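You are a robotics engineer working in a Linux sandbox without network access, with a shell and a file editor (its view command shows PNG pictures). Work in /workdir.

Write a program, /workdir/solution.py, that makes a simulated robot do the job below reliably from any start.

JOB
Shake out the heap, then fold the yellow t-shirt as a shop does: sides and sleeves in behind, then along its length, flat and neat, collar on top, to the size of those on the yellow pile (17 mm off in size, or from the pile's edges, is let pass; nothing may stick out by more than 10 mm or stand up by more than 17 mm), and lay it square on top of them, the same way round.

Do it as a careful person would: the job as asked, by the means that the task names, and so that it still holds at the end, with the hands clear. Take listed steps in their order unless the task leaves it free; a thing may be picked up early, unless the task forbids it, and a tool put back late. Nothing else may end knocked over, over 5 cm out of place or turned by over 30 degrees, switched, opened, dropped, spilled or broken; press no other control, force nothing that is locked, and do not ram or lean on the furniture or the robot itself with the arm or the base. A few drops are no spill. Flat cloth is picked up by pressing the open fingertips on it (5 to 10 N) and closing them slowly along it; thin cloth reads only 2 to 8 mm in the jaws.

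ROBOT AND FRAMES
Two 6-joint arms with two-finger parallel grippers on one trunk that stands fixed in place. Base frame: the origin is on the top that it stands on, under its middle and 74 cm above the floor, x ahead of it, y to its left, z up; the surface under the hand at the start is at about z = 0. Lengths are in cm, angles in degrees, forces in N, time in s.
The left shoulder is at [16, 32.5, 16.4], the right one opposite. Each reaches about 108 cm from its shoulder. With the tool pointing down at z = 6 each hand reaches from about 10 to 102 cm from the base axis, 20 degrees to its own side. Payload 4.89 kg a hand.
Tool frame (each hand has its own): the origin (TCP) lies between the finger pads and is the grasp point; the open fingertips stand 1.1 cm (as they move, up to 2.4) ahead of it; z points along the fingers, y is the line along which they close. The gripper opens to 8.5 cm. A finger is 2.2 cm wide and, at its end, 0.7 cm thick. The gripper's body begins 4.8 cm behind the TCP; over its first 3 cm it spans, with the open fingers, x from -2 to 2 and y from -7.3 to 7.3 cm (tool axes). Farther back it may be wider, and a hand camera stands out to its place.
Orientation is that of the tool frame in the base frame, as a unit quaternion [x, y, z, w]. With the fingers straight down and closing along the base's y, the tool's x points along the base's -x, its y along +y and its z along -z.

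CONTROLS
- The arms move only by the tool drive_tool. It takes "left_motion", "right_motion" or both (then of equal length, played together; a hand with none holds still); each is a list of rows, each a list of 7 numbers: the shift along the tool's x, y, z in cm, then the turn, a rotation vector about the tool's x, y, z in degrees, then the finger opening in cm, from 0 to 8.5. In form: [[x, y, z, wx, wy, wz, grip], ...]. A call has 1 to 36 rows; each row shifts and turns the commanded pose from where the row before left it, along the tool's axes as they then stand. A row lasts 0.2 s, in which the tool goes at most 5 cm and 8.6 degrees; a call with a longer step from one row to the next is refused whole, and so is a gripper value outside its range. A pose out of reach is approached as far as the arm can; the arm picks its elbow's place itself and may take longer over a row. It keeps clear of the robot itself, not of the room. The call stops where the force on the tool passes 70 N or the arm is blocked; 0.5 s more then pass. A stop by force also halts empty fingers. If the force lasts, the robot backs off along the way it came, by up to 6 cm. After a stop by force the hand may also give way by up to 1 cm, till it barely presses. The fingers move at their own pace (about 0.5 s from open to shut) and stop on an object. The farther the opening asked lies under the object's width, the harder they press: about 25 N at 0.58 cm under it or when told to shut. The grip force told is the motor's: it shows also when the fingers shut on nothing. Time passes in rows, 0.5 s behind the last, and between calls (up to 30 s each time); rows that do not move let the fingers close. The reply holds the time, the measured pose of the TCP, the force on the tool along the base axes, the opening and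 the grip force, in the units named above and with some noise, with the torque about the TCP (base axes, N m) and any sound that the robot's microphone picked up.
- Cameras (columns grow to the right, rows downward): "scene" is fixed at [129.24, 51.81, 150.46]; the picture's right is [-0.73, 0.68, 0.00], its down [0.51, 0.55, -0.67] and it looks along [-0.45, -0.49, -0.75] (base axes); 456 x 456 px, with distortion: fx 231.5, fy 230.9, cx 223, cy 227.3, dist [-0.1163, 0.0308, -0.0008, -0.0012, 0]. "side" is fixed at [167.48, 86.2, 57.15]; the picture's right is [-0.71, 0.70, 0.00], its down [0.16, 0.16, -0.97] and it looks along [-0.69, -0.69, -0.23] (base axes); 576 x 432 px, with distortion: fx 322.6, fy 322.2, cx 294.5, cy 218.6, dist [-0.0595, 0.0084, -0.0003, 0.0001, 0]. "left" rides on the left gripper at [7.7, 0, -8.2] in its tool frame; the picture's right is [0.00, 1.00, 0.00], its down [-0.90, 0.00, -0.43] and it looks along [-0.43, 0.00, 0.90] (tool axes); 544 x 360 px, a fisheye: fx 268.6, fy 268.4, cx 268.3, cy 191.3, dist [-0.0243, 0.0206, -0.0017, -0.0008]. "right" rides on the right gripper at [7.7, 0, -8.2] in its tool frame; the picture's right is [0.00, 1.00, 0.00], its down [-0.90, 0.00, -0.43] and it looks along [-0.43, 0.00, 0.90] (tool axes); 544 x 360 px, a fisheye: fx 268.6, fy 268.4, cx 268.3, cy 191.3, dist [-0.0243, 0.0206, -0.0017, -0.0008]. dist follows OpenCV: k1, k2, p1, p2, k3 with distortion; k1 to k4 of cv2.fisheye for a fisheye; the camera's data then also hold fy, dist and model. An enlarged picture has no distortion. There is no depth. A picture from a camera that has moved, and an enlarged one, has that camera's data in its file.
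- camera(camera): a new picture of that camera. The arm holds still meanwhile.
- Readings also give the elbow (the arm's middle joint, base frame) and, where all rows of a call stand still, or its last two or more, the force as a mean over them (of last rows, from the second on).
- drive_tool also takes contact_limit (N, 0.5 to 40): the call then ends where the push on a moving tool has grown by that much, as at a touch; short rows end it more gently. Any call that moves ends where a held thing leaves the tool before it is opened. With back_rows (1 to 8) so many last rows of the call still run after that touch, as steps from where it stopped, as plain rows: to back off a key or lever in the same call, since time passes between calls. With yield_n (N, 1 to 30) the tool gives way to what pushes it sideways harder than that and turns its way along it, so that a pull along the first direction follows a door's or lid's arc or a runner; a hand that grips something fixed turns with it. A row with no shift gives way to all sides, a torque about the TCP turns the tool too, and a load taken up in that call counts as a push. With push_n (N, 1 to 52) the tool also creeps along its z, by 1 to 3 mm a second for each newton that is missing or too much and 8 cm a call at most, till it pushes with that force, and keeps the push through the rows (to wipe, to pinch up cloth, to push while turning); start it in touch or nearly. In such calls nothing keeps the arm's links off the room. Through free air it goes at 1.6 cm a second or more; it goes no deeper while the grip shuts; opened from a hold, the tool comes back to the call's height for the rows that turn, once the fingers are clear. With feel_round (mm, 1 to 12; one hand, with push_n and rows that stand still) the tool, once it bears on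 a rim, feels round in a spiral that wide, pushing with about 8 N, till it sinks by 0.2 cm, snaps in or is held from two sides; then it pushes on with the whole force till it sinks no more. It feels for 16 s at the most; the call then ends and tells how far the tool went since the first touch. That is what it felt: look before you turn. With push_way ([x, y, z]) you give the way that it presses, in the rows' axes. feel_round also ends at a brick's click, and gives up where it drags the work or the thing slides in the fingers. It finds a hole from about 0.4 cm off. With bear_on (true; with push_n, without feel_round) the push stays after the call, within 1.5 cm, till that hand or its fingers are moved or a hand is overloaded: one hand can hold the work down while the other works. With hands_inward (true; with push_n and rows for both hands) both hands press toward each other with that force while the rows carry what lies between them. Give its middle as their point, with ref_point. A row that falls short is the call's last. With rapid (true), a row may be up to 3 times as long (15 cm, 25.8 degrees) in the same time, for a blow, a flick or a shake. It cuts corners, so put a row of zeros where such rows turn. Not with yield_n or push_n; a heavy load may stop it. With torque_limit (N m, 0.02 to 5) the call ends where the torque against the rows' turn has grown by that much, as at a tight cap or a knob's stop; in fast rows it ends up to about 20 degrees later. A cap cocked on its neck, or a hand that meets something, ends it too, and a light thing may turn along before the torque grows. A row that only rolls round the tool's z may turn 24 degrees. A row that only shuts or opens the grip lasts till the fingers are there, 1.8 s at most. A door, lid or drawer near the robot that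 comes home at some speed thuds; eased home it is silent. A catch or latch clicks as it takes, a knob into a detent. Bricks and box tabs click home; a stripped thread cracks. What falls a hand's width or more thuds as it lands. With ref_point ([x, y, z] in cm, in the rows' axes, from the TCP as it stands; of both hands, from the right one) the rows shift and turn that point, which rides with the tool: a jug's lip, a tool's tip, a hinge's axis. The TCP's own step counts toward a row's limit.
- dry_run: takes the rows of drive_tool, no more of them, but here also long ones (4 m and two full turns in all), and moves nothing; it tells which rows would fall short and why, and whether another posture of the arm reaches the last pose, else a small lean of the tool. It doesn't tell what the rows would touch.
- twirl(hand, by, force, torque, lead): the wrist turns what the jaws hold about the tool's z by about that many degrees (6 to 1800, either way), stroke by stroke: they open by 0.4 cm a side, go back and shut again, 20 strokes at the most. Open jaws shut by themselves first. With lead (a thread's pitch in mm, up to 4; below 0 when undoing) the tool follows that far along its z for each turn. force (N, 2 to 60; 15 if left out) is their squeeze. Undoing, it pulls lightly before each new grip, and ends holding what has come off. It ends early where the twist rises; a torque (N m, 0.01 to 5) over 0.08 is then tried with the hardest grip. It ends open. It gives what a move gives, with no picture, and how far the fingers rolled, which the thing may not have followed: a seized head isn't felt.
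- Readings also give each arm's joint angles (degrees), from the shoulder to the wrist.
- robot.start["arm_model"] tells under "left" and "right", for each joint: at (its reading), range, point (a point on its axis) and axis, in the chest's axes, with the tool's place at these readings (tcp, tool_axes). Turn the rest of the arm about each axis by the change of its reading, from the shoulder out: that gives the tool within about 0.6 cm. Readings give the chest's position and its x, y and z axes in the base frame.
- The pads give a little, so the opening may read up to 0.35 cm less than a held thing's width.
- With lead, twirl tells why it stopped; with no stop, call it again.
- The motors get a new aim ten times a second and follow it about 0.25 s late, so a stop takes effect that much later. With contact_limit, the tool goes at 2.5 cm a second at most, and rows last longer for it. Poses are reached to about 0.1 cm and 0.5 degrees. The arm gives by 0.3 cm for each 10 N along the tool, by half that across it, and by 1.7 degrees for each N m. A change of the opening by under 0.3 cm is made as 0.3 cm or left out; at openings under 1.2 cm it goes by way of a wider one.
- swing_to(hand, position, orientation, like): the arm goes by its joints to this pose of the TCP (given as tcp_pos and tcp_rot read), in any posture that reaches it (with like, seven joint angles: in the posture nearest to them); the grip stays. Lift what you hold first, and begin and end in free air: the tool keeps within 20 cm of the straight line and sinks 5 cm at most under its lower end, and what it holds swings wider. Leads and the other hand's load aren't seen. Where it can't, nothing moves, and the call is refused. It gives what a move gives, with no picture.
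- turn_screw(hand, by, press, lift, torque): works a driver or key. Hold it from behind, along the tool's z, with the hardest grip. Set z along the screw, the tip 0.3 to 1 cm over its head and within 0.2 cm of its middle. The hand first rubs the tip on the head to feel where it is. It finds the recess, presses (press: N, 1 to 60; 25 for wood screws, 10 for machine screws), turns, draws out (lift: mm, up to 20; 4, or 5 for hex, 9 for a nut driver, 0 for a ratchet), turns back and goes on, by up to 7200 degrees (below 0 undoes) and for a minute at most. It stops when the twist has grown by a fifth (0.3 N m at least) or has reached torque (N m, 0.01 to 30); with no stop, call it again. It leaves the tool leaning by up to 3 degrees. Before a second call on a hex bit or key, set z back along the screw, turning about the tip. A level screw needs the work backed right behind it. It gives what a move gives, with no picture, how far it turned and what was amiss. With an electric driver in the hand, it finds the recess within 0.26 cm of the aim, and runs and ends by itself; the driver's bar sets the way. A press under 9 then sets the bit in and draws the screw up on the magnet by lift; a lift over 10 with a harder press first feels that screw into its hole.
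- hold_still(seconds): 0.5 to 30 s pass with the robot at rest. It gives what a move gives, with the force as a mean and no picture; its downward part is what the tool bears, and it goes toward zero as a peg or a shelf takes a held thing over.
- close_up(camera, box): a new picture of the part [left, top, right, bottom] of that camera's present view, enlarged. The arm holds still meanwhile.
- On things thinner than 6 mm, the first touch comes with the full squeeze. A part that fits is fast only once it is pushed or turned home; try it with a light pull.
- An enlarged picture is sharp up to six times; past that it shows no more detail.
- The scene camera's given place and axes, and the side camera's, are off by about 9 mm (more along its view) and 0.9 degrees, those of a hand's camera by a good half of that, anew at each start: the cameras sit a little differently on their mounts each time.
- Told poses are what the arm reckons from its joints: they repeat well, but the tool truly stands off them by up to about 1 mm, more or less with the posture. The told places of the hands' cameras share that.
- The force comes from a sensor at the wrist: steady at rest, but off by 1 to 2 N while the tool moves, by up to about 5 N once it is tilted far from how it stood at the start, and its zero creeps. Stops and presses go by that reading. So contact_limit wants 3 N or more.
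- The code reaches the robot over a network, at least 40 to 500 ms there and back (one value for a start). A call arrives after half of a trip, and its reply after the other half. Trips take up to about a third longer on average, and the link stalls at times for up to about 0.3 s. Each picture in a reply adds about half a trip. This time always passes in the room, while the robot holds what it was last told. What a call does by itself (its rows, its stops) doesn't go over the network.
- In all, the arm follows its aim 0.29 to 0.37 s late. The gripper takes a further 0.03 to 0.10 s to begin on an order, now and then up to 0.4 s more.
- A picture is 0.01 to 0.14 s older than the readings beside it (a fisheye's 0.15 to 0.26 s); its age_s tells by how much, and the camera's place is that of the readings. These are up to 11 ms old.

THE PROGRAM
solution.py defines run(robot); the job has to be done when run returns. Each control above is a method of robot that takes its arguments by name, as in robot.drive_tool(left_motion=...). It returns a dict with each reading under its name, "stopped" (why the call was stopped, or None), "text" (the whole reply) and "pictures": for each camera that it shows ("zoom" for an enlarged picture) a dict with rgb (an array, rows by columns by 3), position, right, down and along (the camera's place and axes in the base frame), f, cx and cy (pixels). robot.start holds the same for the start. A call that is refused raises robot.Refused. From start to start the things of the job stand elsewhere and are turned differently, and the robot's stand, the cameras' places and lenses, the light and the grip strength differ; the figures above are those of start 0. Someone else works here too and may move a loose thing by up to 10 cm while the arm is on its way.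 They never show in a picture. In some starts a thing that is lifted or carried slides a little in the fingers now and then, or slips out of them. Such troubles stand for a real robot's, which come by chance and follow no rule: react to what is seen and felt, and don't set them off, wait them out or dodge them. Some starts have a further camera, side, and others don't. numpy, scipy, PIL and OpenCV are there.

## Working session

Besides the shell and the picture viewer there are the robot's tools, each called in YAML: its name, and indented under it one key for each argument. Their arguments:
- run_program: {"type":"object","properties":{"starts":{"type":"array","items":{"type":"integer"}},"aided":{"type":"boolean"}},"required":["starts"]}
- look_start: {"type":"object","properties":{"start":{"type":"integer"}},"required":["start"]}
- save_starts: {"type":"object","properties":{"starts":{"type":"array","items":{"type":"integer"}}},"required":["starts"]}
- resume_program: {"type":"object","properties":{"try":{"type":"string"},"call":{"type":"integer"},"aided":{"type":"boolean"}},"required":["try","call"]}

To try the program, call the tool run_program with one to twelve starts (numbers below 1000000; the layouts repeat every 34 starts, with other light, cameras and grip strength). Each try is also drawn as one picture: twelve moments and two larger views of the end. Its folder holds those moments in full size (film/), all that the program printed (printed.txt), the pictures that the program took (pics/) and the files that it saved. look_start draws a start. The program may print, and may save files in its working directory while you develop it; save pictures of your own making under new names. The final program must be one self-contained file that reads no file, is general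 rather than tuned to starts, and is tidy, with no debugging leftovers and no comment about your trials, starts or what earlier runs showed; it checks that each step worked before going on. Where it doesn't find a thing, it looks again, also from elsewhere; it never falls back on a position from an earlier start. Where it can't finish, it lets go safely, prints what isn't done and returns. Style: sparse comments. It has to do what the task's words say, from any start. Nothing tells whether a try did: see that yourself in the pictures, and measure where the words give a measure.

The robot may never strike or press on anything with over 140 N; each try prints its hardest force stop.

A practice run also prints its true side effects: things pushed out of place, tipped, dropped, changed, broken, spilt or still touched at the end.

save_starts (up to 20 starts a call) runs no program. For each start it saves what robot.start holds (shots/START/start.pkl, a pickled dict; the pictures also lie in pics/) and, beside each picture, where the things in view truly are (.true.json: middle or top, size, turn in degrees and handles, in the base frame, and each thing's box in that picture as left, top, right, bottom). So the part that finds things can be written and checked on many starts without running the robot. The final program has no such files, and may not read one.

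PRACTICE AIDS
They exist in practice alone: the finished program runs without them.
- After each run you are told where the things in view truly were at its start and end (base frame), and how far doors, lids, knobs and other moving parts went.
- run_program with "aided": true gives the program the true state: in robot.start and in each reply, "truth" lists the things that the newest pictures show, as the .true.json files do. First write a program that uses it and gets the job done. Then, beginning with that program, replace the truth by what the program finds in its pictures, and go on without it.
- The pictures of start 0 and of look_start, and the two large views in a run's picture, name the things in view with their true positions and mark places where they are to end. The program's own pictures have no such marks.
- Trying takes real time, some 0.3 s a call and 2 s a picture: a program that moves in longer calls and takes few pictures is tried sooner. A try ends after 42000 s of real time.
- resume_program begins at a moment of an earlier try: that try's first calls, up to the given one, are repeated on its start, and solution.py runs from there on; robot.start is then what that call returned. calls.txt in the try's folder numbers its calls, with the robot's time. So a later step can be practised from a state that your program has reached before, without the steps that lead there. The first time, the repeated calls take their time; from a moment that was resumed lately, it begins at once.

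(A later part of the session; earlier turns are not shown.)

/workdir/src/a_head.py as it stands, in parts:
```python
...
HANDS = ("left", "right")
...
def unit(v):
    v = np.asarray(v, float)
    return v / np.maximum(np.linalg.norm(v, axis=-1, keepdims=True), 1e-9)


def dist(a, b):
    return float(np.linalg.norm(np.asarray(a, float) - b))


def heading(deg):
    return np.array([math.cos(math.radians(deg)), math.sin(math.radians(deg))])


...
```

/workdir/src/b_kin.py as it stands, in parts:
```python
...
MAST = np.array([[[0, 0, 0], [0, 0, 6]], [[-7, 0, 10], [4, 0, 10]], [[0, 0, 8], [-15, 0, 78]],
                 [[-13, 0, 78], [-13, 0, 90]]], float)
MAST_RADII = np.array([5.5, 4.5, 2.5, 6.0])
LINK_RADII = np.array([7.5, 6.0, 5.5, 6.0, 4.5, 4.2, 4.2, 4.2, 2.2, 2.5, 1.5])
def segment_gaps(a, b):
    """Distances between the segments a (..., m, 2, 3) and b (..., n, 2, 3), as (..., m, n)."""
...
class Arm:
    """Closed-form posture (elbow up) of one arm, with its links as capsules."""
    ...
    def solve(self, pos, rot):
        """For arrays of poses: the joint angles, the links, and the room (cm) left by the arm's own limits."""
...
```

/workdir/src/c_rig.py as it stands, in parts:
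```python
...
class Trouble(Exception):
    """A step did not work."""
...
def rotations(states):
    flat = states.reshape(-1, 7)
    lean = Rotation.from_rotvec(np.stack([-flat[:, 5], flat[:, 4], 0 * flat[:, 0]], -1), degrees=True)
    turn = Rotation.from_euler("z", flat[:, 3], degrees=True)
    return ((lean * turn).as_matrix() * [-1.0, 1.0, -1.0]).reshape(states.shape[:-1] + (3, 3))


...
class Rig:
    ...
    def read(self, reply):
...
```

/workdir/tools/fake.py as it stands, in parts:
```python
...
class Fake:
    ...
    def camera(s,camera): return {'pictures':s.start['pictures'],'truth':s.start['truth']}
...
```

View /workdir/view/g.png

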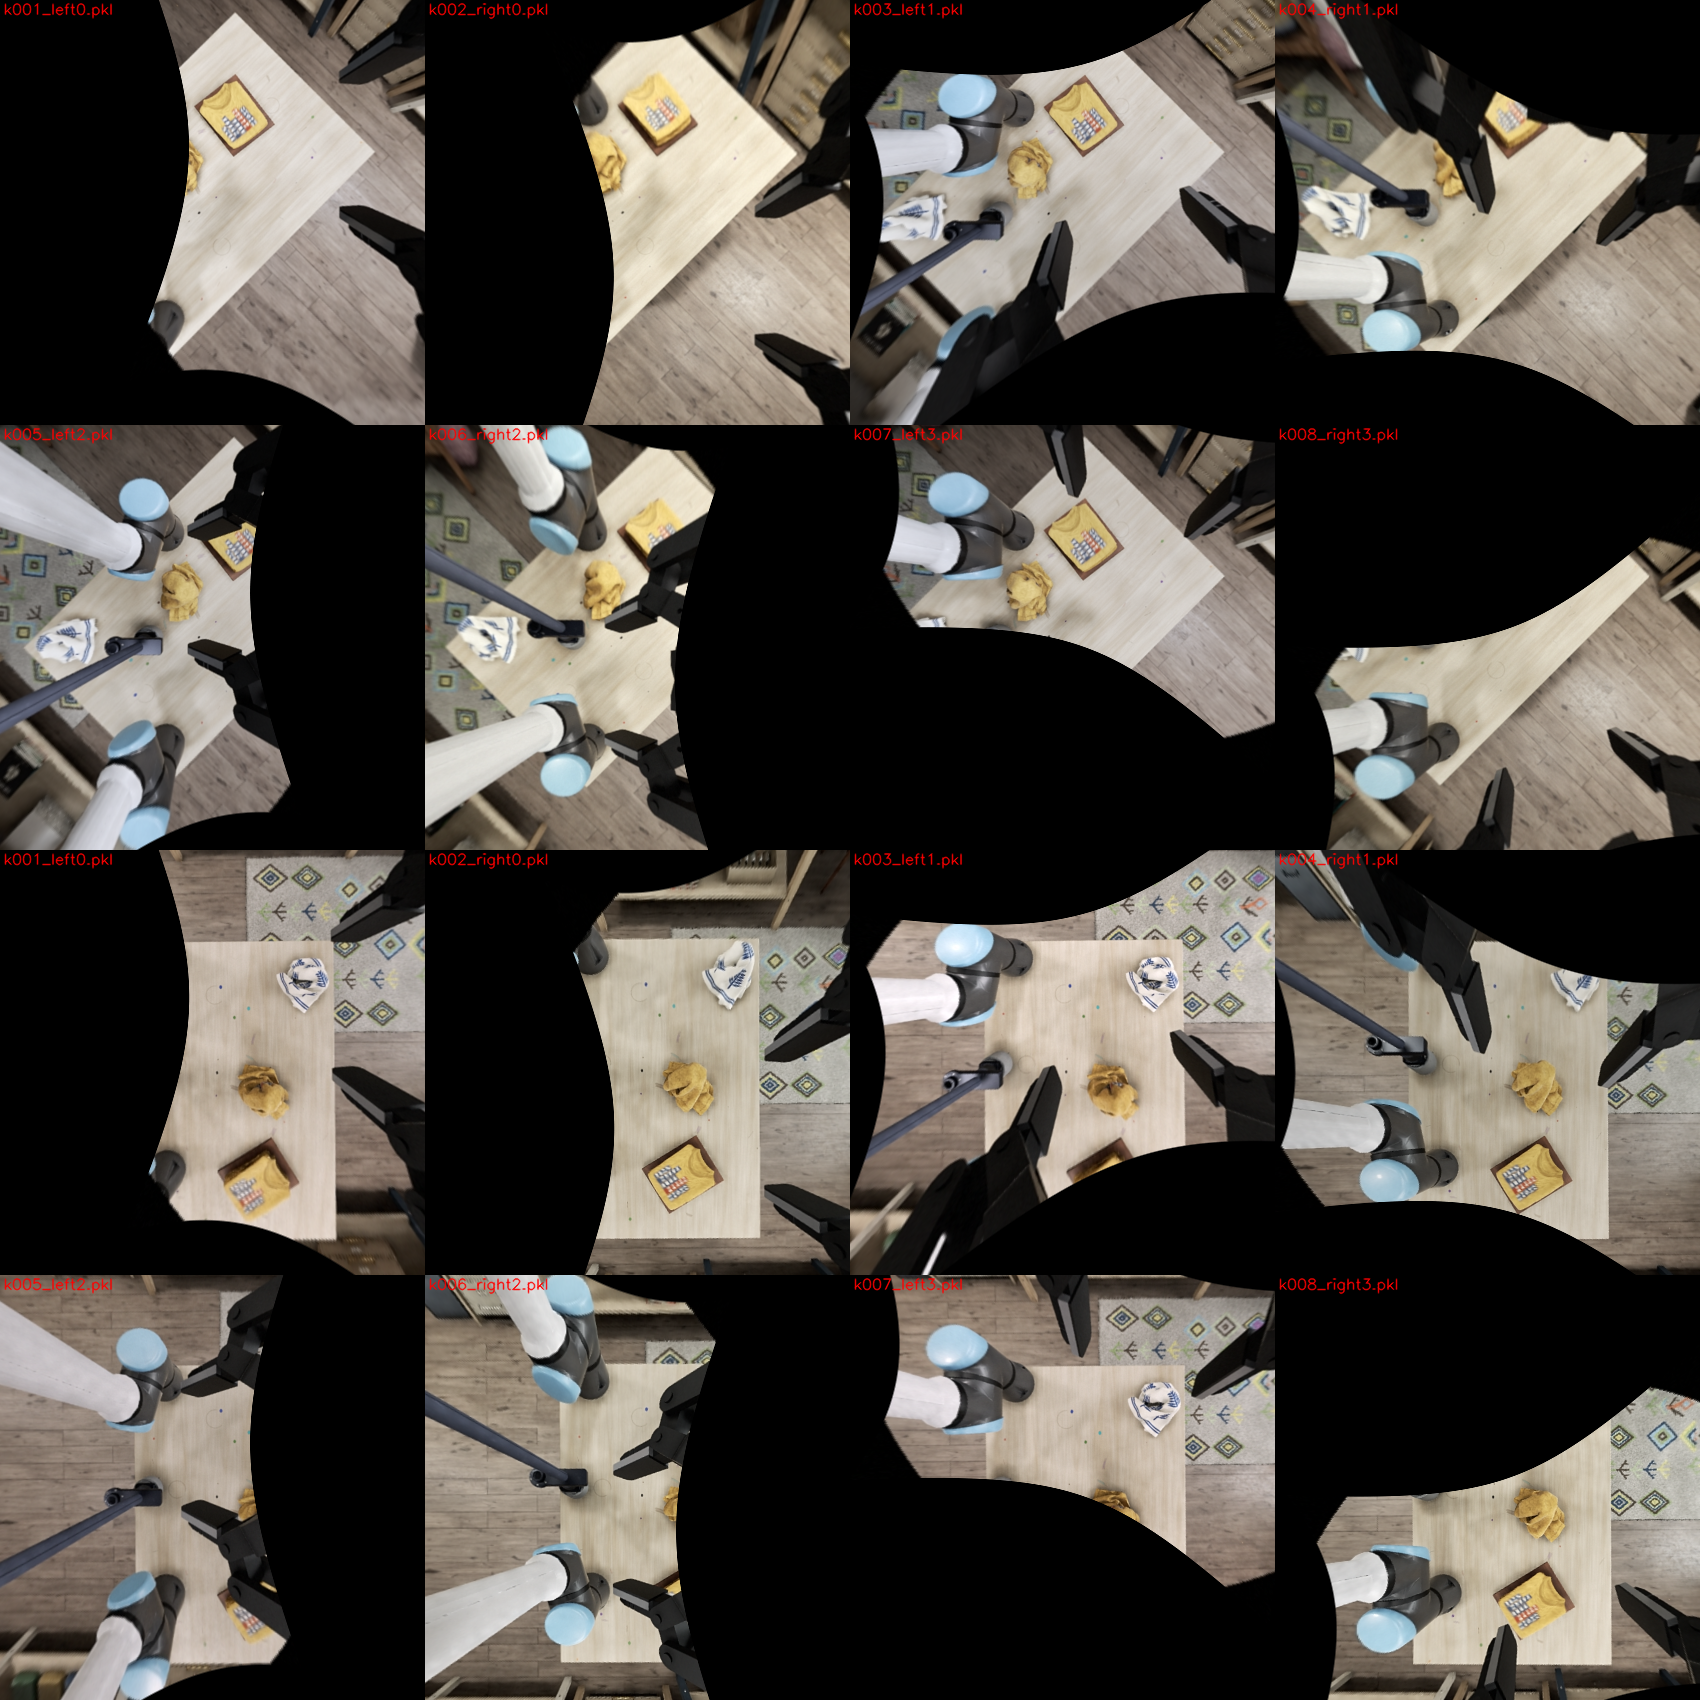

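```bash
cd /workdir; cat > src/d_view.py <<'E'


# ---------------------------------------------------------------- pictures

class View:
    """A picture with its camera's place and lens."""

    def __init__(self, picture, hand=None):
        self.rgb = np.ascontiguousarray(picture["rgb"])
        self.hand = hand
        self.told_place = np.array(picture["position"], float)
        self.told_axes = np.array([picture[k] for k in ("right", "down", "along")], float)
        self.place, self.axes = self.told_place, self.told_axes
        self.focal = np.array([picture["f"], picture.get("fy", picture["f"])])
        self.centre = np.array([picture["cx"], picture["cy"]])
        self.fisheye = picture["dist"] if picture.get("model") == "fisheye" else None
        self.clear = np.ones(self.rgb.shape[:2], np.uint8)

    def remount(self, error):
        """Corrects the told pose by the mount's shift (cm) and turn (degrees), in the camera's axes."""
        self.place = self.told_place + error[:3] @ self.told_axes
        self.axes = Rotation.from_rotvec(error[3:], degrees=True).as_matrix() @ self.told_axes

    def hide(self, links, radii):
        """Marks the pixels that these capsules cover."""
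        height, width = self.clear.shape
        rays = self.rays(np.stack(np.meshgrid(np.arange(2, width, 5), np.arange(2, height, 5)), -1))
        length = np.minimum(self.place[2] / np.maximum(-rays[..., 2:], 1e-3), 200)
        sight = np.stack([self.place + rays, self.place + rays * length], -2)
        free = ((segment_gaps(sight, links) > radii).all(-1) & (rays @ self.axes[2] > 0.5)).astype(np.uint8)
        self.clear = cv2.resize(cv2.erode(free, np.ones((3, 3))), (width, height), interpolation=cv2.INTER_NEAREST)

    def _bend(self, angle):
        return angle * (1 + sum(k * angle ** (2 * n + 2) for n, k in enumerate(self.fisheye)))

    def pixels(self, points):
        local = (np.asarray(points, float) - self.place) @ self.axes.T
        off = np.maximum(np.hypot(local[..., 0], local[..., 1]), 1e-9)
        angle = np.minimum(np.arctan2(off, local[..., 2]), 1.45)
        scale = (np.tan(angle) if self.fisheye is None else self._bend(angle)) / off
        return self.centre + self.focal * local[..., :2] * scale[..., None]

    def rays(self, pixels):
        flat = (np.asarray(pixels, float) - self.centre) / self.focal
        off = np.maximum(np.linalg.norm(flat, axis=-1), 1e-9)
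        if self.fisheye is None:
            angle = np.arctan(off)
        else:
            angles = np.linspace(0, 1.45, 300)
            angle = np.interp(off, self._bend(angles), angles)
        return np.concatenate([flat * (np.sin(angle) / off)[..., None], np.cos(angle)[..., None]], -1) @ self.axes

    def flat(self, grid, z=0.0):
        """The picture laid on a level plane, and where on it the camera saw anything."""
        uv = self.pixels(grid.points(z)).astype(np.float32)
        return (cv2.remap(self.rgb, uv, None, cv2.INTER_LINEAR, borderMode=cv2.BORDER_REPLICATE),
                cv2.remap(self.clear, uv, None, cv2.INTER_NEAREST) > 0)


class Grid:
    """A square map of the table; its columns run along x and its rows along y."""

    def __init__(self, centre, half, cell):
        self.origin, self.cell, self.size = np.asarray(centre, float)[:2] - half, cell, int(round(2 * half / cell))

    def points(self, z=0.0):
        ticks = np.arange(self.size) * self.cell
        x, y = np.meshgrid(self.origin[0] + ticks, self.origin[1] + ticks)
        return np.stack([x, y, z + 0 * x], -1)

    def xy(self, cells):
        return self.origin + np.asarray(cells, float) * self.cell

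    def cells(self, xy):
        return (np.asarray(xy, float)[..., :2] - self.origin) / self.cell

    def sample(self, image, xy):
        cells = self.cells(xy).reshape(-1, 2)
        values = ndimage.map_coordinates(np.asarray(image, np.float32), cells.T[::-1], order=1, mode="nearest")
        return values.reshape(np.shape(xy)[:-1])

    def fill(self, polygon):
        mask = np.zeros((self.size, self.size), np.uint8)
        return cv2.fillPoly(mask, [np.round(self.cells(polygon) * 16).astype(np.int32)], 1, shift=4) > 0

    def blur(self, image, sigma):
        return cv2.GaussianBlur(np.asarray(image, np.float32), (0, 0), sigma / self.cell)

    def depth(self, mask):
        """The distance to the mask's edge, positive inside."""
        inside, outside = (cv2.distanceTransform(m.astype(np.uint8), cv2.DIST_L2, 5) for m in (mask, ~mask))
        return np.clip(inside - outside - np.where(mask, 0.5, -0.5), -1e3, 1e3) * self.cell

    def grow(self, mask, by):
        return self.depth(mask) > -by

    def pieces(self, mask, least):
        """The mask's connected parts of at least that area, the largest first."""
        labels, count = ndimage.label(mask)
        areas = np.bincount(labels.ravel(), minlength=count + 1)[1:] * self.cell ** 2
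        return [labels == k + 1 for k in np.argsort(-areas) if areas[k] >= least]

    def outline(self, mask):
        contours = cv2.findContours(mask.astype(np.uint8), cv2.RETR_EXTERNAL, cv2.CHAIN_APPROX_NONE)[0]
        return self.xy(max(contours, key=cv2.contourArea)[:, 0])


def blockers(rig, hand):
    """The robot's capsules that can stand in the way of that hand's camera."""
    links, radii = [MAST], [MAST_RADII + 0.5]
    for i, arm in enumerate(rig.arms):
        rot = rotations(rig.state[i])
        count = 7 if i == hand else 9
        links.append(arm.solve(rig.state[i, :3], rot)[1][:count])
        radii.append(LINK_RADII[:count] + 0.7)
        for side in (1, -1):
            half = side * (rig.state[i, 6] / 2 + 0.6)
            joints = rig.state[i, :3] + np.array([[0, half, 1.2], [0, half + side * 0.8, -3], [0, side * 4.5, -7.5]]) @ rot.T
            links.append(np.array([joints[:2], joints[1:]]))
            radii.append([1.5, 2.3])
    return np.concatenate(links), np.concatenate(radii)


def grey(rgb):
    return np.log(rgb.astype(np.float32).mean(-1) + 12)


def calibrate(views):
    """The mount errors of both hand cameras, from spots that several views share."""
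    grid, sift, found = Grid((20, 0), 95, 0.25), cv2.SIFT_create(1500, contrastThreshold=0.012), []
    for view in views:
        rgb, seen = view.flat(grid)
        keys = sift.detect(cv2.cvtColor(rgb, cv2.COLOR_RGB2GRAY), grid.grow(seen, -2).astype(np.uint8))
        upright = [cv2.KeyPoint(*place, size, 0) for place, size in sorted({(k.pt, k.size) for k in keys if k.size < 14})]
        keys, marks = sift.compute(cv2.cvtColor(rgb, cv2.COLOR_RGB2GRAY), upright)
        spots = grid.xy([k.pt for k in keys] or np.zeros((0, 2))) - 0.25 * grid.cell
        found.append((unit(np.c_[spots, np.zeros(len(spots))] - view.place) @ view.axes.T, marks))
    pairs = []
    for a, b in itertools.combinations(range(len(views)), 2):
        if min(len(found[a][0]), len(found[b][0])) > 2:
            pairs += [(a, b, found[a][0][m.queryIdx], found[b][0][m.trainIdx])
                      for m, n in cv2.BFMatcher().knnMatch(found[a][1], found[b][1], 2) if m.distance < 0.75 * n.distance]
    if len(pairs) < 30:
        return np.zeros((2, 6))
    first, second, ray_a, ray_b = (np.array(column) for column in zip(*pairs))

    def meet(errors):
        for view in views:
            view.remount(errors.reshape(2, 6)[view.hand])
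        places, axes = np.array([v.place for v in views]), np.array([v.axes for v in views])
        u, v = np.einsum("ni,nij->nj", ray_a, axes[first]), np.einsum("ni,nij->nj", ray_b, axes[second])
        base, normal = places[second] - places[first], np.cross(u, v)
        reach = (np.cross(base, v) * normal).sum(-1) / ((normal ** 2).sum(-1) + 1e-9)
        return (base * unit(normal)).sum(-1) / np.maximum(reach, 20), places[first, 2] + reach * u[:, 2], reach

    errors = np.zeros(12)
    for gate, level in ((0.035, 0.0), (0.012, 1.2), (0.006, 0.5)):
        miss, height, reach = meet(errors)
        good = (np.abs(miss) < gate) & (reach > 25) & (height > -90)
        on_table = good & (np.abs(height) < level)

        def residuals(errors):
            miss, height, _ = meet(errors)
            return np.r_[miss[good] / 0.002, height[on_table] / 0.3, errors / 0.6]
        errors = least_squares(residuals, errors, loss="soft_l1").x
    meet(errors)
    log("calibration", len(pairs), good.sum(), on_table.sum(), np.median(np.abs(miss[good])).round(4), errors.round(2))  # dev
    return errors.reshape(2, 6)
E
cat > tools/lib.py <<'E'
import glob,pickle,re,sys,os,json,time
for _f in sorted(glob.glob('/workdir/src/[a-y]_*.py')): exec(compile(open(_f).read(),_f,'exec'))
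def ld(f): return pickle.load(open(f,'rb'))
def log(*a): print(*a)
def keep(*a): pass
np.set_printoptions(linewidth=200,suppress=True,precision=2)
def grid(tiles,cols,path='/workdir/view/g.png'):
    h=max(t.shape[0] for t in tiles);w=max(t.shape[1] for t in tiles);out=[]
    for t in tiles:
        if t.ndim==2: t=np.dstack([t]*3)
        o=np.zeros((h,w,3),'u1');o[:t.shape[0],:t.shape[1]]=t;out.append(o)
    while len(out)%cols: out.append(np.zeros((h,w,3),'u1'))
    cv2.imwrite(path,np.vstack([np.hstack(out[i:i+cols]) for i in range(0,len(out),cols)])[...,::-1])
def label(t,s,y=14,c=(255,0,0)):
    t=np.ascontiguousarray(t); cv2.putText(t,str(s),(3,y),0,0.5,c,1,cv2.LINE_AA); return t
class Stub:
    def __init__(s,state): s.state=state; s.arms=ARMS
ARMS=[Arm(ld('/workdir/shots/2/start.pkl'),h) for h in HANDS]
def mkview(d,errors=None):
    i=HANDS.index(d['cam']); v=View(d['pic'],i); v.hide(*blockers(Stub(d['state']),i))
    if errors is not None: v.remount(errors[i])
    return v
SURVEYS=[0,1,2,9,12,15,17,18,20,27,28,32]
def survey(s): 
    D=[ld(f) for f in sorted(glob.glob(f'/workdir/runs/006_start{s}/k*t[0-3].pkl'))]
    return [mkview(d) for d in D],{t['name']+str(t['centre'][2]>3 and 'folded' in t['name']):t for d in D for t in d['truth']}
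E
cat > /tmp/a.py <<'E'
exec(open('/workdir/tools/lib.py').read())
E={}
for s in SURVEYS:
    t=time.time(); V,tr=survey(s); t1=time.time(); E[s]=calibrate(V); print(s,round(t1-t,1),round(time.time()-t1,1))
    if s==0:
        grid([np.where(v.clear[...,None]>0,v.rgb,v.rgb//2+np.array([100,0,0],'u1')) for v in V],3)
pickle.dump(E,open('/tmp/E.pkl','wb'))
E
python3 /tmp/a.py
```

```text
Traceback (most recent call last):
  File "/tmp/a.py", line 4, in <module>
    t=time.time(); V,tr=survey(s); t1=time.time(); E[s]=calibrate(V); print(s,round(t1-t,1),round(time.time()-t1,1))
                        ~~~~~~^^^
  File "<string>", line 26, in survey
  File "<string>", line 20, in mkview
KeyError: 'cam'
```

View /workdir/view/g.png

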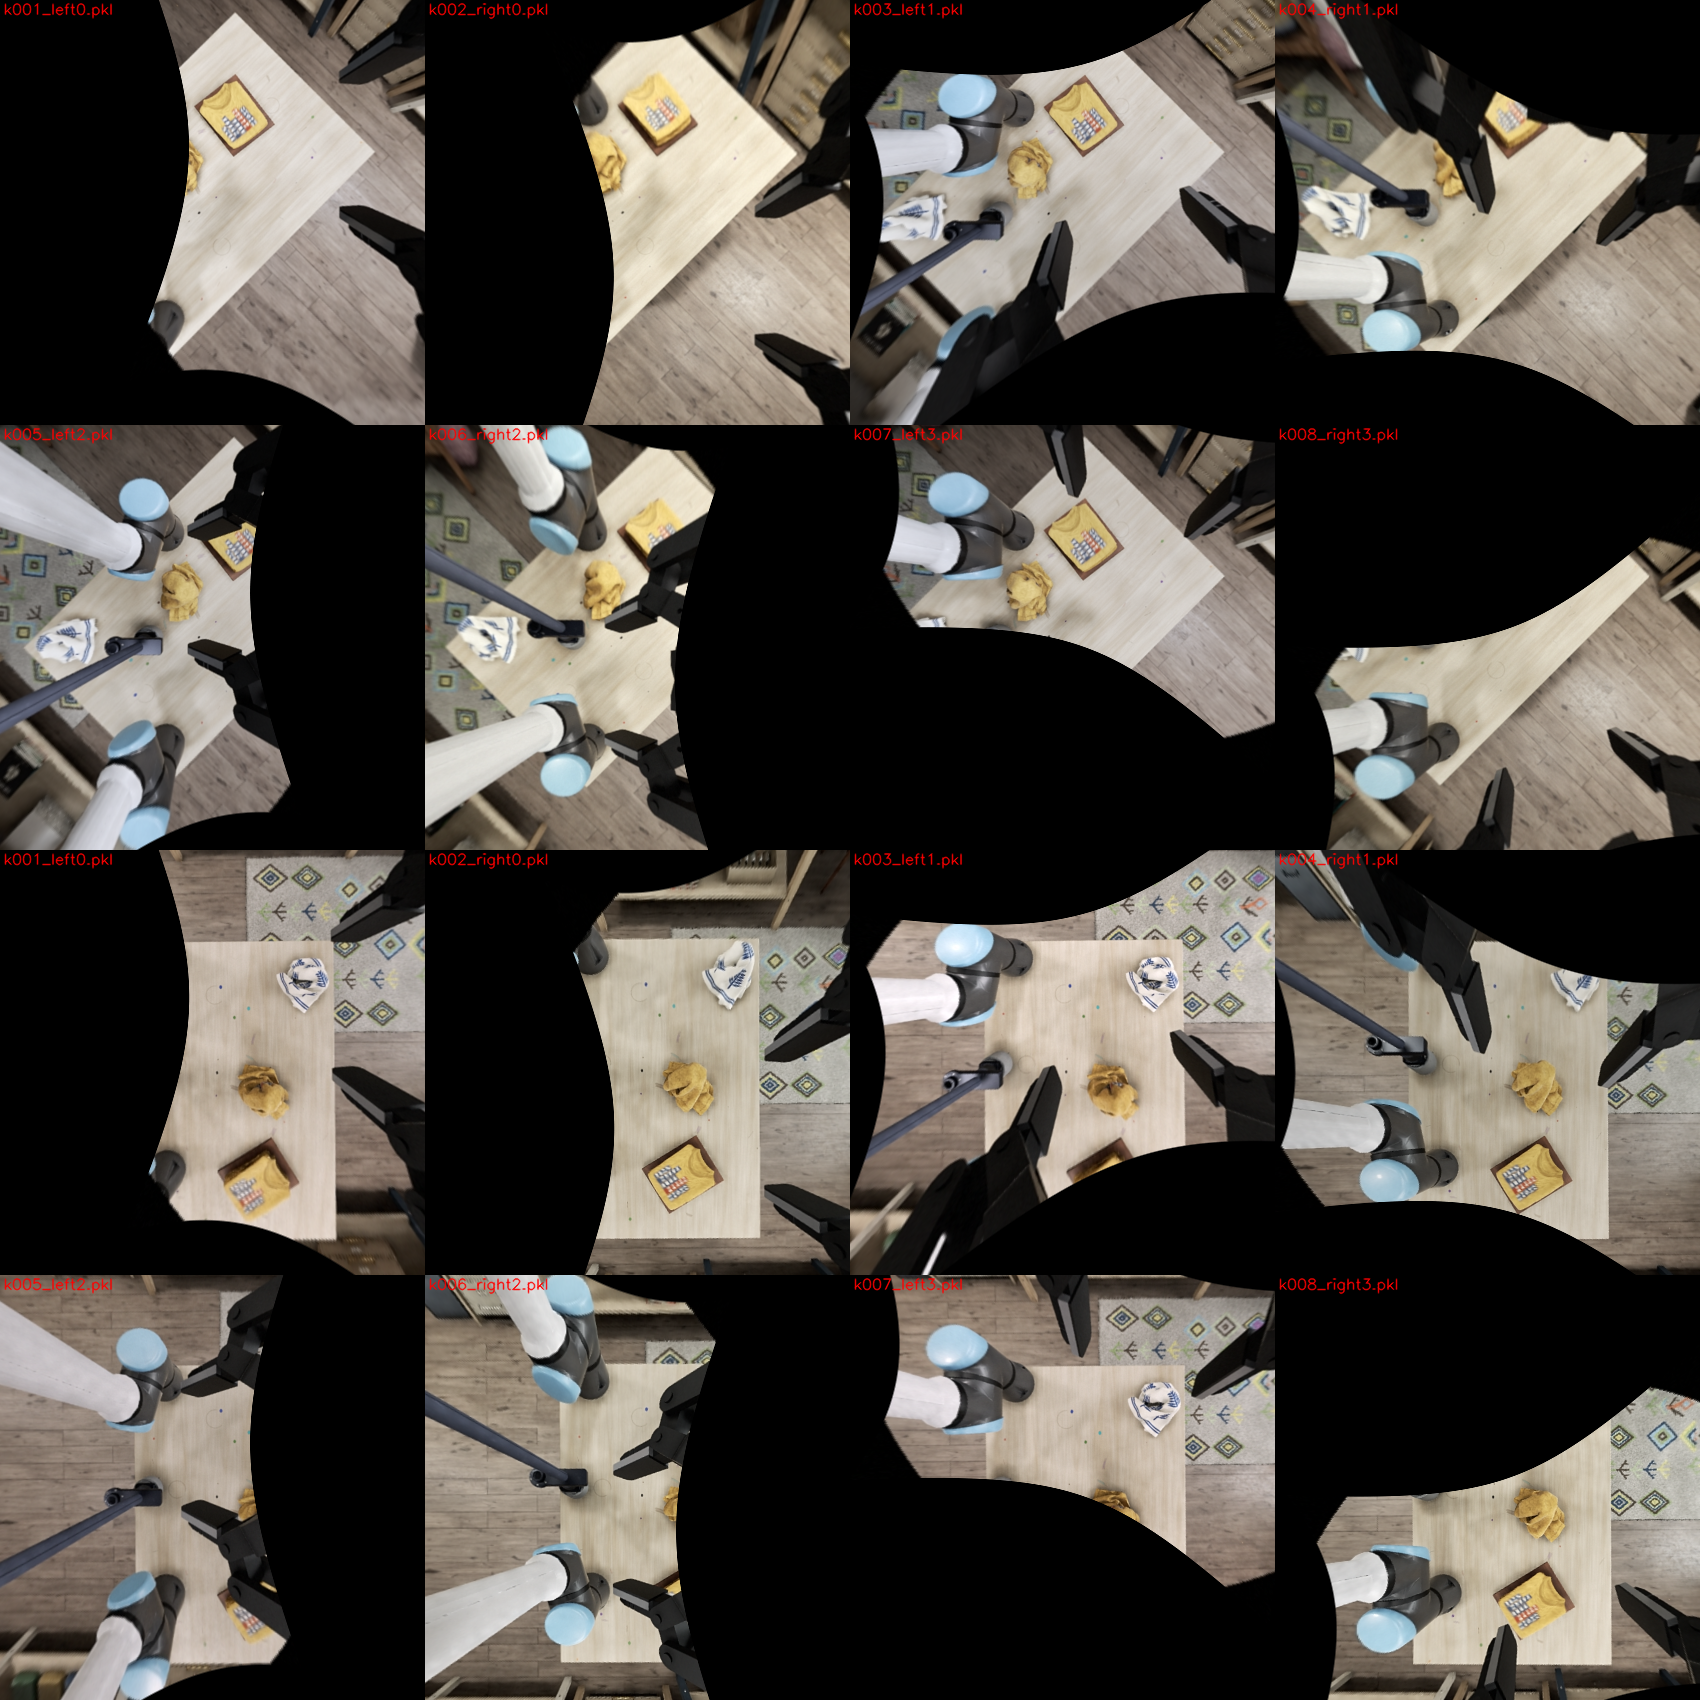

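```bash
cd /workdir; cat >> tools/lib.py <<'E'
if os.path.exists('/workdir/view/g.png'): os.remove('/workdir/view/g.png')
E
sed -i "s/    D=\[ld(f) for f in sorted(glob.glob(f'\/workdir\/runs\/006_start{s}\/k\*t\[0-3\].pkl'))\]/    D=[dict(ld(f),cam='left' if 'left' in f else 'right') for f in sorted(glob.glob(f'\/workdir\/runs\/006_start{s}\/k*t[0-3].pkl'))]/" tools/lib.py; python3 /tmp/a.py
```

```text
calibration 3713 3170 64 0.0008 [-0.13 -0.27 -0.52  0.15 -0.11 -0.08  0.05  0.14 -0.54  0.5   0.04  0.08]
0 0.3 1.6
calibration 2645 2078 72 0.0008 [ 0.15  0.21 -0.54 -0.08 -0.11 -0.13 -0.05  0.12 -0.16  0.03  0.08  0.46]
1 0.2 1.5
calibration 3776 2501 70 0.0007 [-0.18 -0.04  0.05 -0.01 -0.35 -0.32 -0.29 -0.14 -0.05  0.38  0.33  0.09]
2 0.2 1.5
calibration 3319 2262 89 0.0007 [ 0.6   0.25  0.11 -0.12  0.23 -0.35 -0.11 -0.38  0.05  0.21  0.4  -0.01]
9 0.2 1.5
calibration 3075 2095 38 0.0009 [ 0.31 -0.18  0.33 -0.1  -0.19 -0.3  -0.55 -0.2  -0.12  0.63  0.31 -0.26]
12 0.2 1.5
calibration 4064 3000 53 0.0008 [-0.26 -0.84 -0.87 -0.28  0.1   0.32 -0.04 -0.29  0.41  0.31 -0.33  0.74]
15 0.2 1.5
calibration 2977 2308 81 0.0011 [-0.07  0.27 -0.13  0.07 -0.72  0.31  0.64 -0.2  -0.81  0.76  0.62 -0.58]
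17 0.2 1.4
calibration 2372 1849 53 0.0009 [ 0.13  0.12 -0.58  0.05  0.12 -0.22 -0.32  0.65 -1.47 -0.09 -0.37 -0.46]
18 0.2 1.4
calibration 3242 2283 17 0.0011 [ 0.78  0.61  1.13  0.17  0.01 -0.7  -0.15  0.24 -1.05 -0.53  0.18 -0.1 ]
20 0.2 1.5
calibration 3204 2768 32 0.0011 [ 0.4   0.24  0.04  0.04  0.11 -0.11  0.25  0.01 -1.16  0.09  0.14  0.56]
27 0.2 1.5
calibration 3932 2630 23 0.0009 [ 0.17 -0.36  0.68  0.09  0.27 -0.26 -0.11  0.65  0.76  0.29 -0.05 -0.01]
28 0.2 1.5
calibration 4837 3222 23 0.0008 [ 0.36  0.26  1.06  0.09 -0.44 -0.03  0.08 -0.22  0.56  0.2  -0.03 -0.74]
32 0.2 1.5
```

View /workdir/view/g.png

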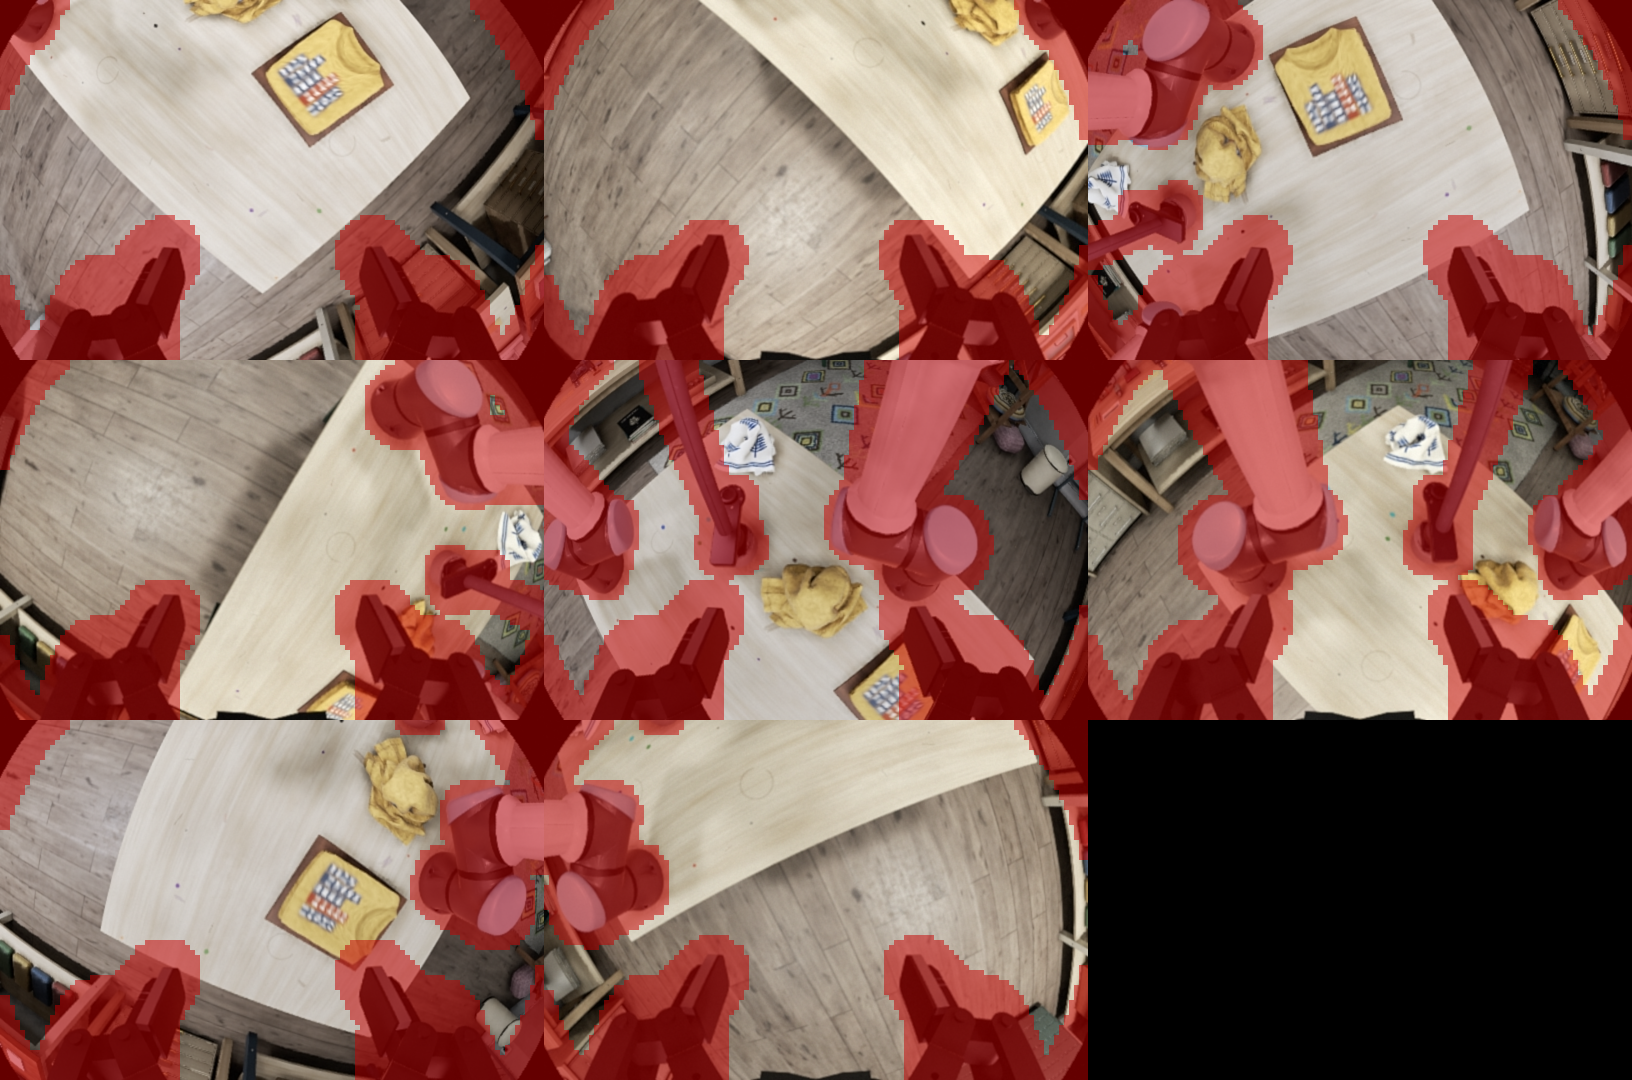

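```bash
cd /workdir; cat > src/f_scene.py <<'E'


# ---------------------------------------------------------------- the table and what lies on it

MAP = Grid((15, 0), 100, 0.5)


def find_table(views):
    """The corners of the rectangle whose edges all views agree on."""
    total, count = np.zeros((2, MAP.size, MAP.size), np.float32), np.zeros((MAP.size, MAP.size), np.float32)
    for view in views:
        rgb, seen = view.flat(MAP)
        slopes = np.array(np.gradient(MAP.blur(grey(rgb), 0.5))[::-1])
        total += seen * slopes / (np.hypot(*slopes) + 0.015)
        count += seen
    edge, known = total / np.maximum(count, 2), count > 0
    ticks, best = np.arange(-120, 120, 0.5), (-np.inf, None)

    def evidence(angle):
        axes = np.array([heading(angle), heading(angle + 90)])
        turned = np.stack(np.meshgrid(ticks, ticks, indexing="ij"), -1) @ axes
        cells = MAP.cells(turned).astype(np.float32)
        x, y, seen = (cv2.remap(layer, cells, None, cv2.INTER_LINEAR) for layer in (*edge, known.astype(np.float32)))
        return axes, [np.abs(x * axes[0, 0] + y * axes[0, 1]), np.abs(x * axes[1, 0] + y * axes[1, 1]).T], [seen, seen.T]

    angles = np.arange(0, 90, 0.5)
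    sharpness = [sum(np.sort((layer ** 2).sum(1))[-6:].sum() for layer in evidence(a)[1]) for a in angles]
    axes, layers, seen = evidence(angles[np.argmax(sharpness)])
    lines = []
    for layer in layers:
        profile = (layer ** 2).sum(1)
        peaks = np.flatnonzero(profile == ndimage.maximum_filter1d(profile, 7))
        peaks = peaks[np.argsort(-profile[peaks])]
        lines += [peaks[ticks[peaks] < -2][:6], peaks[ticks[peaks] > 2][:6]]
    sums = [np.cumsum(ndimage.maximum_filter1d(layer, 3, axis=0) - 0.3 * s, axis=1) for layer, s in zip(layers, seen)]
    for a, b, c, d in itertools.product(*lines):
        score = (sums[0][[a, b], d] - sums[0][[a, b], c]).sum() + (sums[1][[c, d], b] - sums[1][[c, d], a]).sum()
        if score > best[0] and min(b - a, d - c) > 100:
            best = (score, ticks[[[a, c], [b, c], [b, d], [a, d]]] @ axes)
    if best[0] < 80:
        raise Trouble("the table's edges were not found")
    return best[1]


def yellowness(rgb):
    rgb = rgb.astype(np.float32) + 6
    return np.log((rgb[..., 0] + rgb[..., 1]) / (2 * rgb[..., 2]))


def yellow_in(rgb, table):
    """The yellow cloth in a picture, told apart from the bare table in that picture."""
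    if table.sum() < 100:
        return np.zeros(table.shape, bool)
    rgb = cv2.GaussianBlur(rgb, (0, 0), 0.7).astype(np.float32) + 6
    level = yellowness(rgb)
    bare = table & (level <= np.percentile(level[table], 30))
    red, green, blue = np.moveaxis(np.log(rgb / np.median(rgb[bare], axis=0)), -1, 0)
    excess = (red + green) / 2 - blue
    yellow = (excess > 0.25) & (green - blue > 1.3 * (red - green))
    if (yellow & table).sum() < 100:
        return yellow
    return yellow & (excess > 0.5 * np.median(excess[yellow & table]))


def agreed(grid, masks, seen):
    """The cells that all views which saw them put in the mask."""
    return np.all(masks | ~seen, axis=0) & seen.any(0)


def find_things(views, table):
    """The footprints of the yellow things and of all others."""
    yellow, busy, seen = [], [], []
    for view in views:
        rgb, clear = view.flat(MAP)
        clear &= MAP.grow(table, -0.7)
        yellow.append(ndimage.binary_fill_holes(yellow_in(rgb, clear)))
        sharp = np.hypot(*np.gradient(grey(rgb))) > 0.06
        busy.append(MAP.blur(sharp & clear, 2.0) > 0.12 * MAP.blur(clear, 2.0))
        seen.append(clear)
    yellow, busy = (agreed(MAP, np.array(masks), np.array(seen)) for masks in (yellow, busy))
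    yellow = MAP.pieces(MAP.grow(MAP.grow(yellow, 1), -1), 40)
    for piece in yellow:
        busy &= ~MAP.grow(piece, 5)
    others = MAP.pieces(MAP.grow(MAP.grow(MAP.grow(busy, 2), -5), 3), 40)
    return yellow, [MAP.fill(cv2.convexHull(MAP.outline(piece).astype(np.float32))[:, 0]) for piece in others]
E
cat > /tmp/a.py <<'E'
exec(open('/workdir/tools/lib.py').read())
E=ld('/tmp/E.pkl'); T=[]; TB={}
for s in SURVEYS:
    V,tr=survey(s)
    for v in V: v.remount(E[s][v.hand])
    t=time.time(); c=find_table(V); t1=time.time(); tb=MAP.fill(c); Y,O=find_things(V,tb); print(s,round(t1-t,1),round(time.time()-t1,1),c.round(0).tolist(),dist(c[0],c[1]),dist(c[1],c[2])); TB[s]=c
    F=[v.flat(MAP) for v in V]; im=np.nan_to_num(np.nanmedian(np.array([np.where(k[...,None],a,np.nan) for a,k in F]),0)).astype('u1')
    cv2.polylines(im,[MAP.cells(c).astype(np.int32)],True,(255,0,0),1)
    for ms,col in((Y,(0,255,0)),(O,(255,0,255))):
        for m in ms: cv2.polylines(im,[MAP.cells(MAP.outline(m)).astype(np.int32)],True,col,1)
    T.append(label(im[::-1].copy(),s))
grid(T,4); pickle.dump(TB,open('/tmp/TB.pkl','wb'))
E
python3 /tmp/a.py 2>&1 | grep -v -i warn
```

```text
  F=[v.flat(MAP) for v in V]; im=np.nan_to_num(np.nanmedian(np.array([np.where(k[...,None],a,np.nan) for a,k in F]),0)).astype('u1')
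0 1.3 0.2 [[5.0, -61.0], [90.0, 24.0], [34.0, 81.0], [-51.0, -5.0]] 120.5 79.5
1 0.8 0.2 [[5.0, -60.0], [90.0, 24.0], [34.0, 81.0], [-51.0, -4.0]] 119.99999999999999 80.00000000000001
2 0.9 0.2 [[-17.0, -70.0], [63.0, -70.0], [64.0, 48.0], [-16.0, 48.0]] 80.0 119.0
9 0.9 0.2 [[-6.0, -72.0], [74.0, -72.0], [74.0, 48.0], [-6.0, 48.0]] 79.5 120.0
12 0.9 0.2 [[10.0, -62.0], [67.0, -5.0], [-18.0, 80.0], [-75.0, 23.0]] 80.0 119.99999999999999
15 0.8 0.2 [[10.0, -62.0], [66.0, -5.0], [-18.0, 80.0], [-75.0, 23.0]] 80.0 120.00000000000001
17 0.9 0.2 [[-6.0, -72.0], [74.0, -72.0], [74.0, 48.0], [-6.0, 48.0]] 79.5 120.0
18 0.9 0.2 [[6.0, -60.0], [91.0, 25.0], [34.0, 81.0], [-51.0, -4.0]] 120.0 80.00000000000001
20 0.8 0.2 [[3.0, -55.0], [60.0, 1.0], [-24.0, 86.0], [-81.0, 30.0]] 80.0 119.50000000000001
27 0.9 0.2 [[6.0, -60.0], [91.0, 25.0], [34.0, 81.0], [-51.0, -4.0]] 120.0 79.5
28 0.9 0.2 [[-36.0, -51.0], [44.0, -51.0], [44.0, 69.0], [-36.0, 69.0]] 80.0 120.0
32 0.9 0.2 [[-36.0, -52.0], [44.0, -52.0], [44.0, 90.0], [-36.0, 90.0]] 80.0 142.0
```

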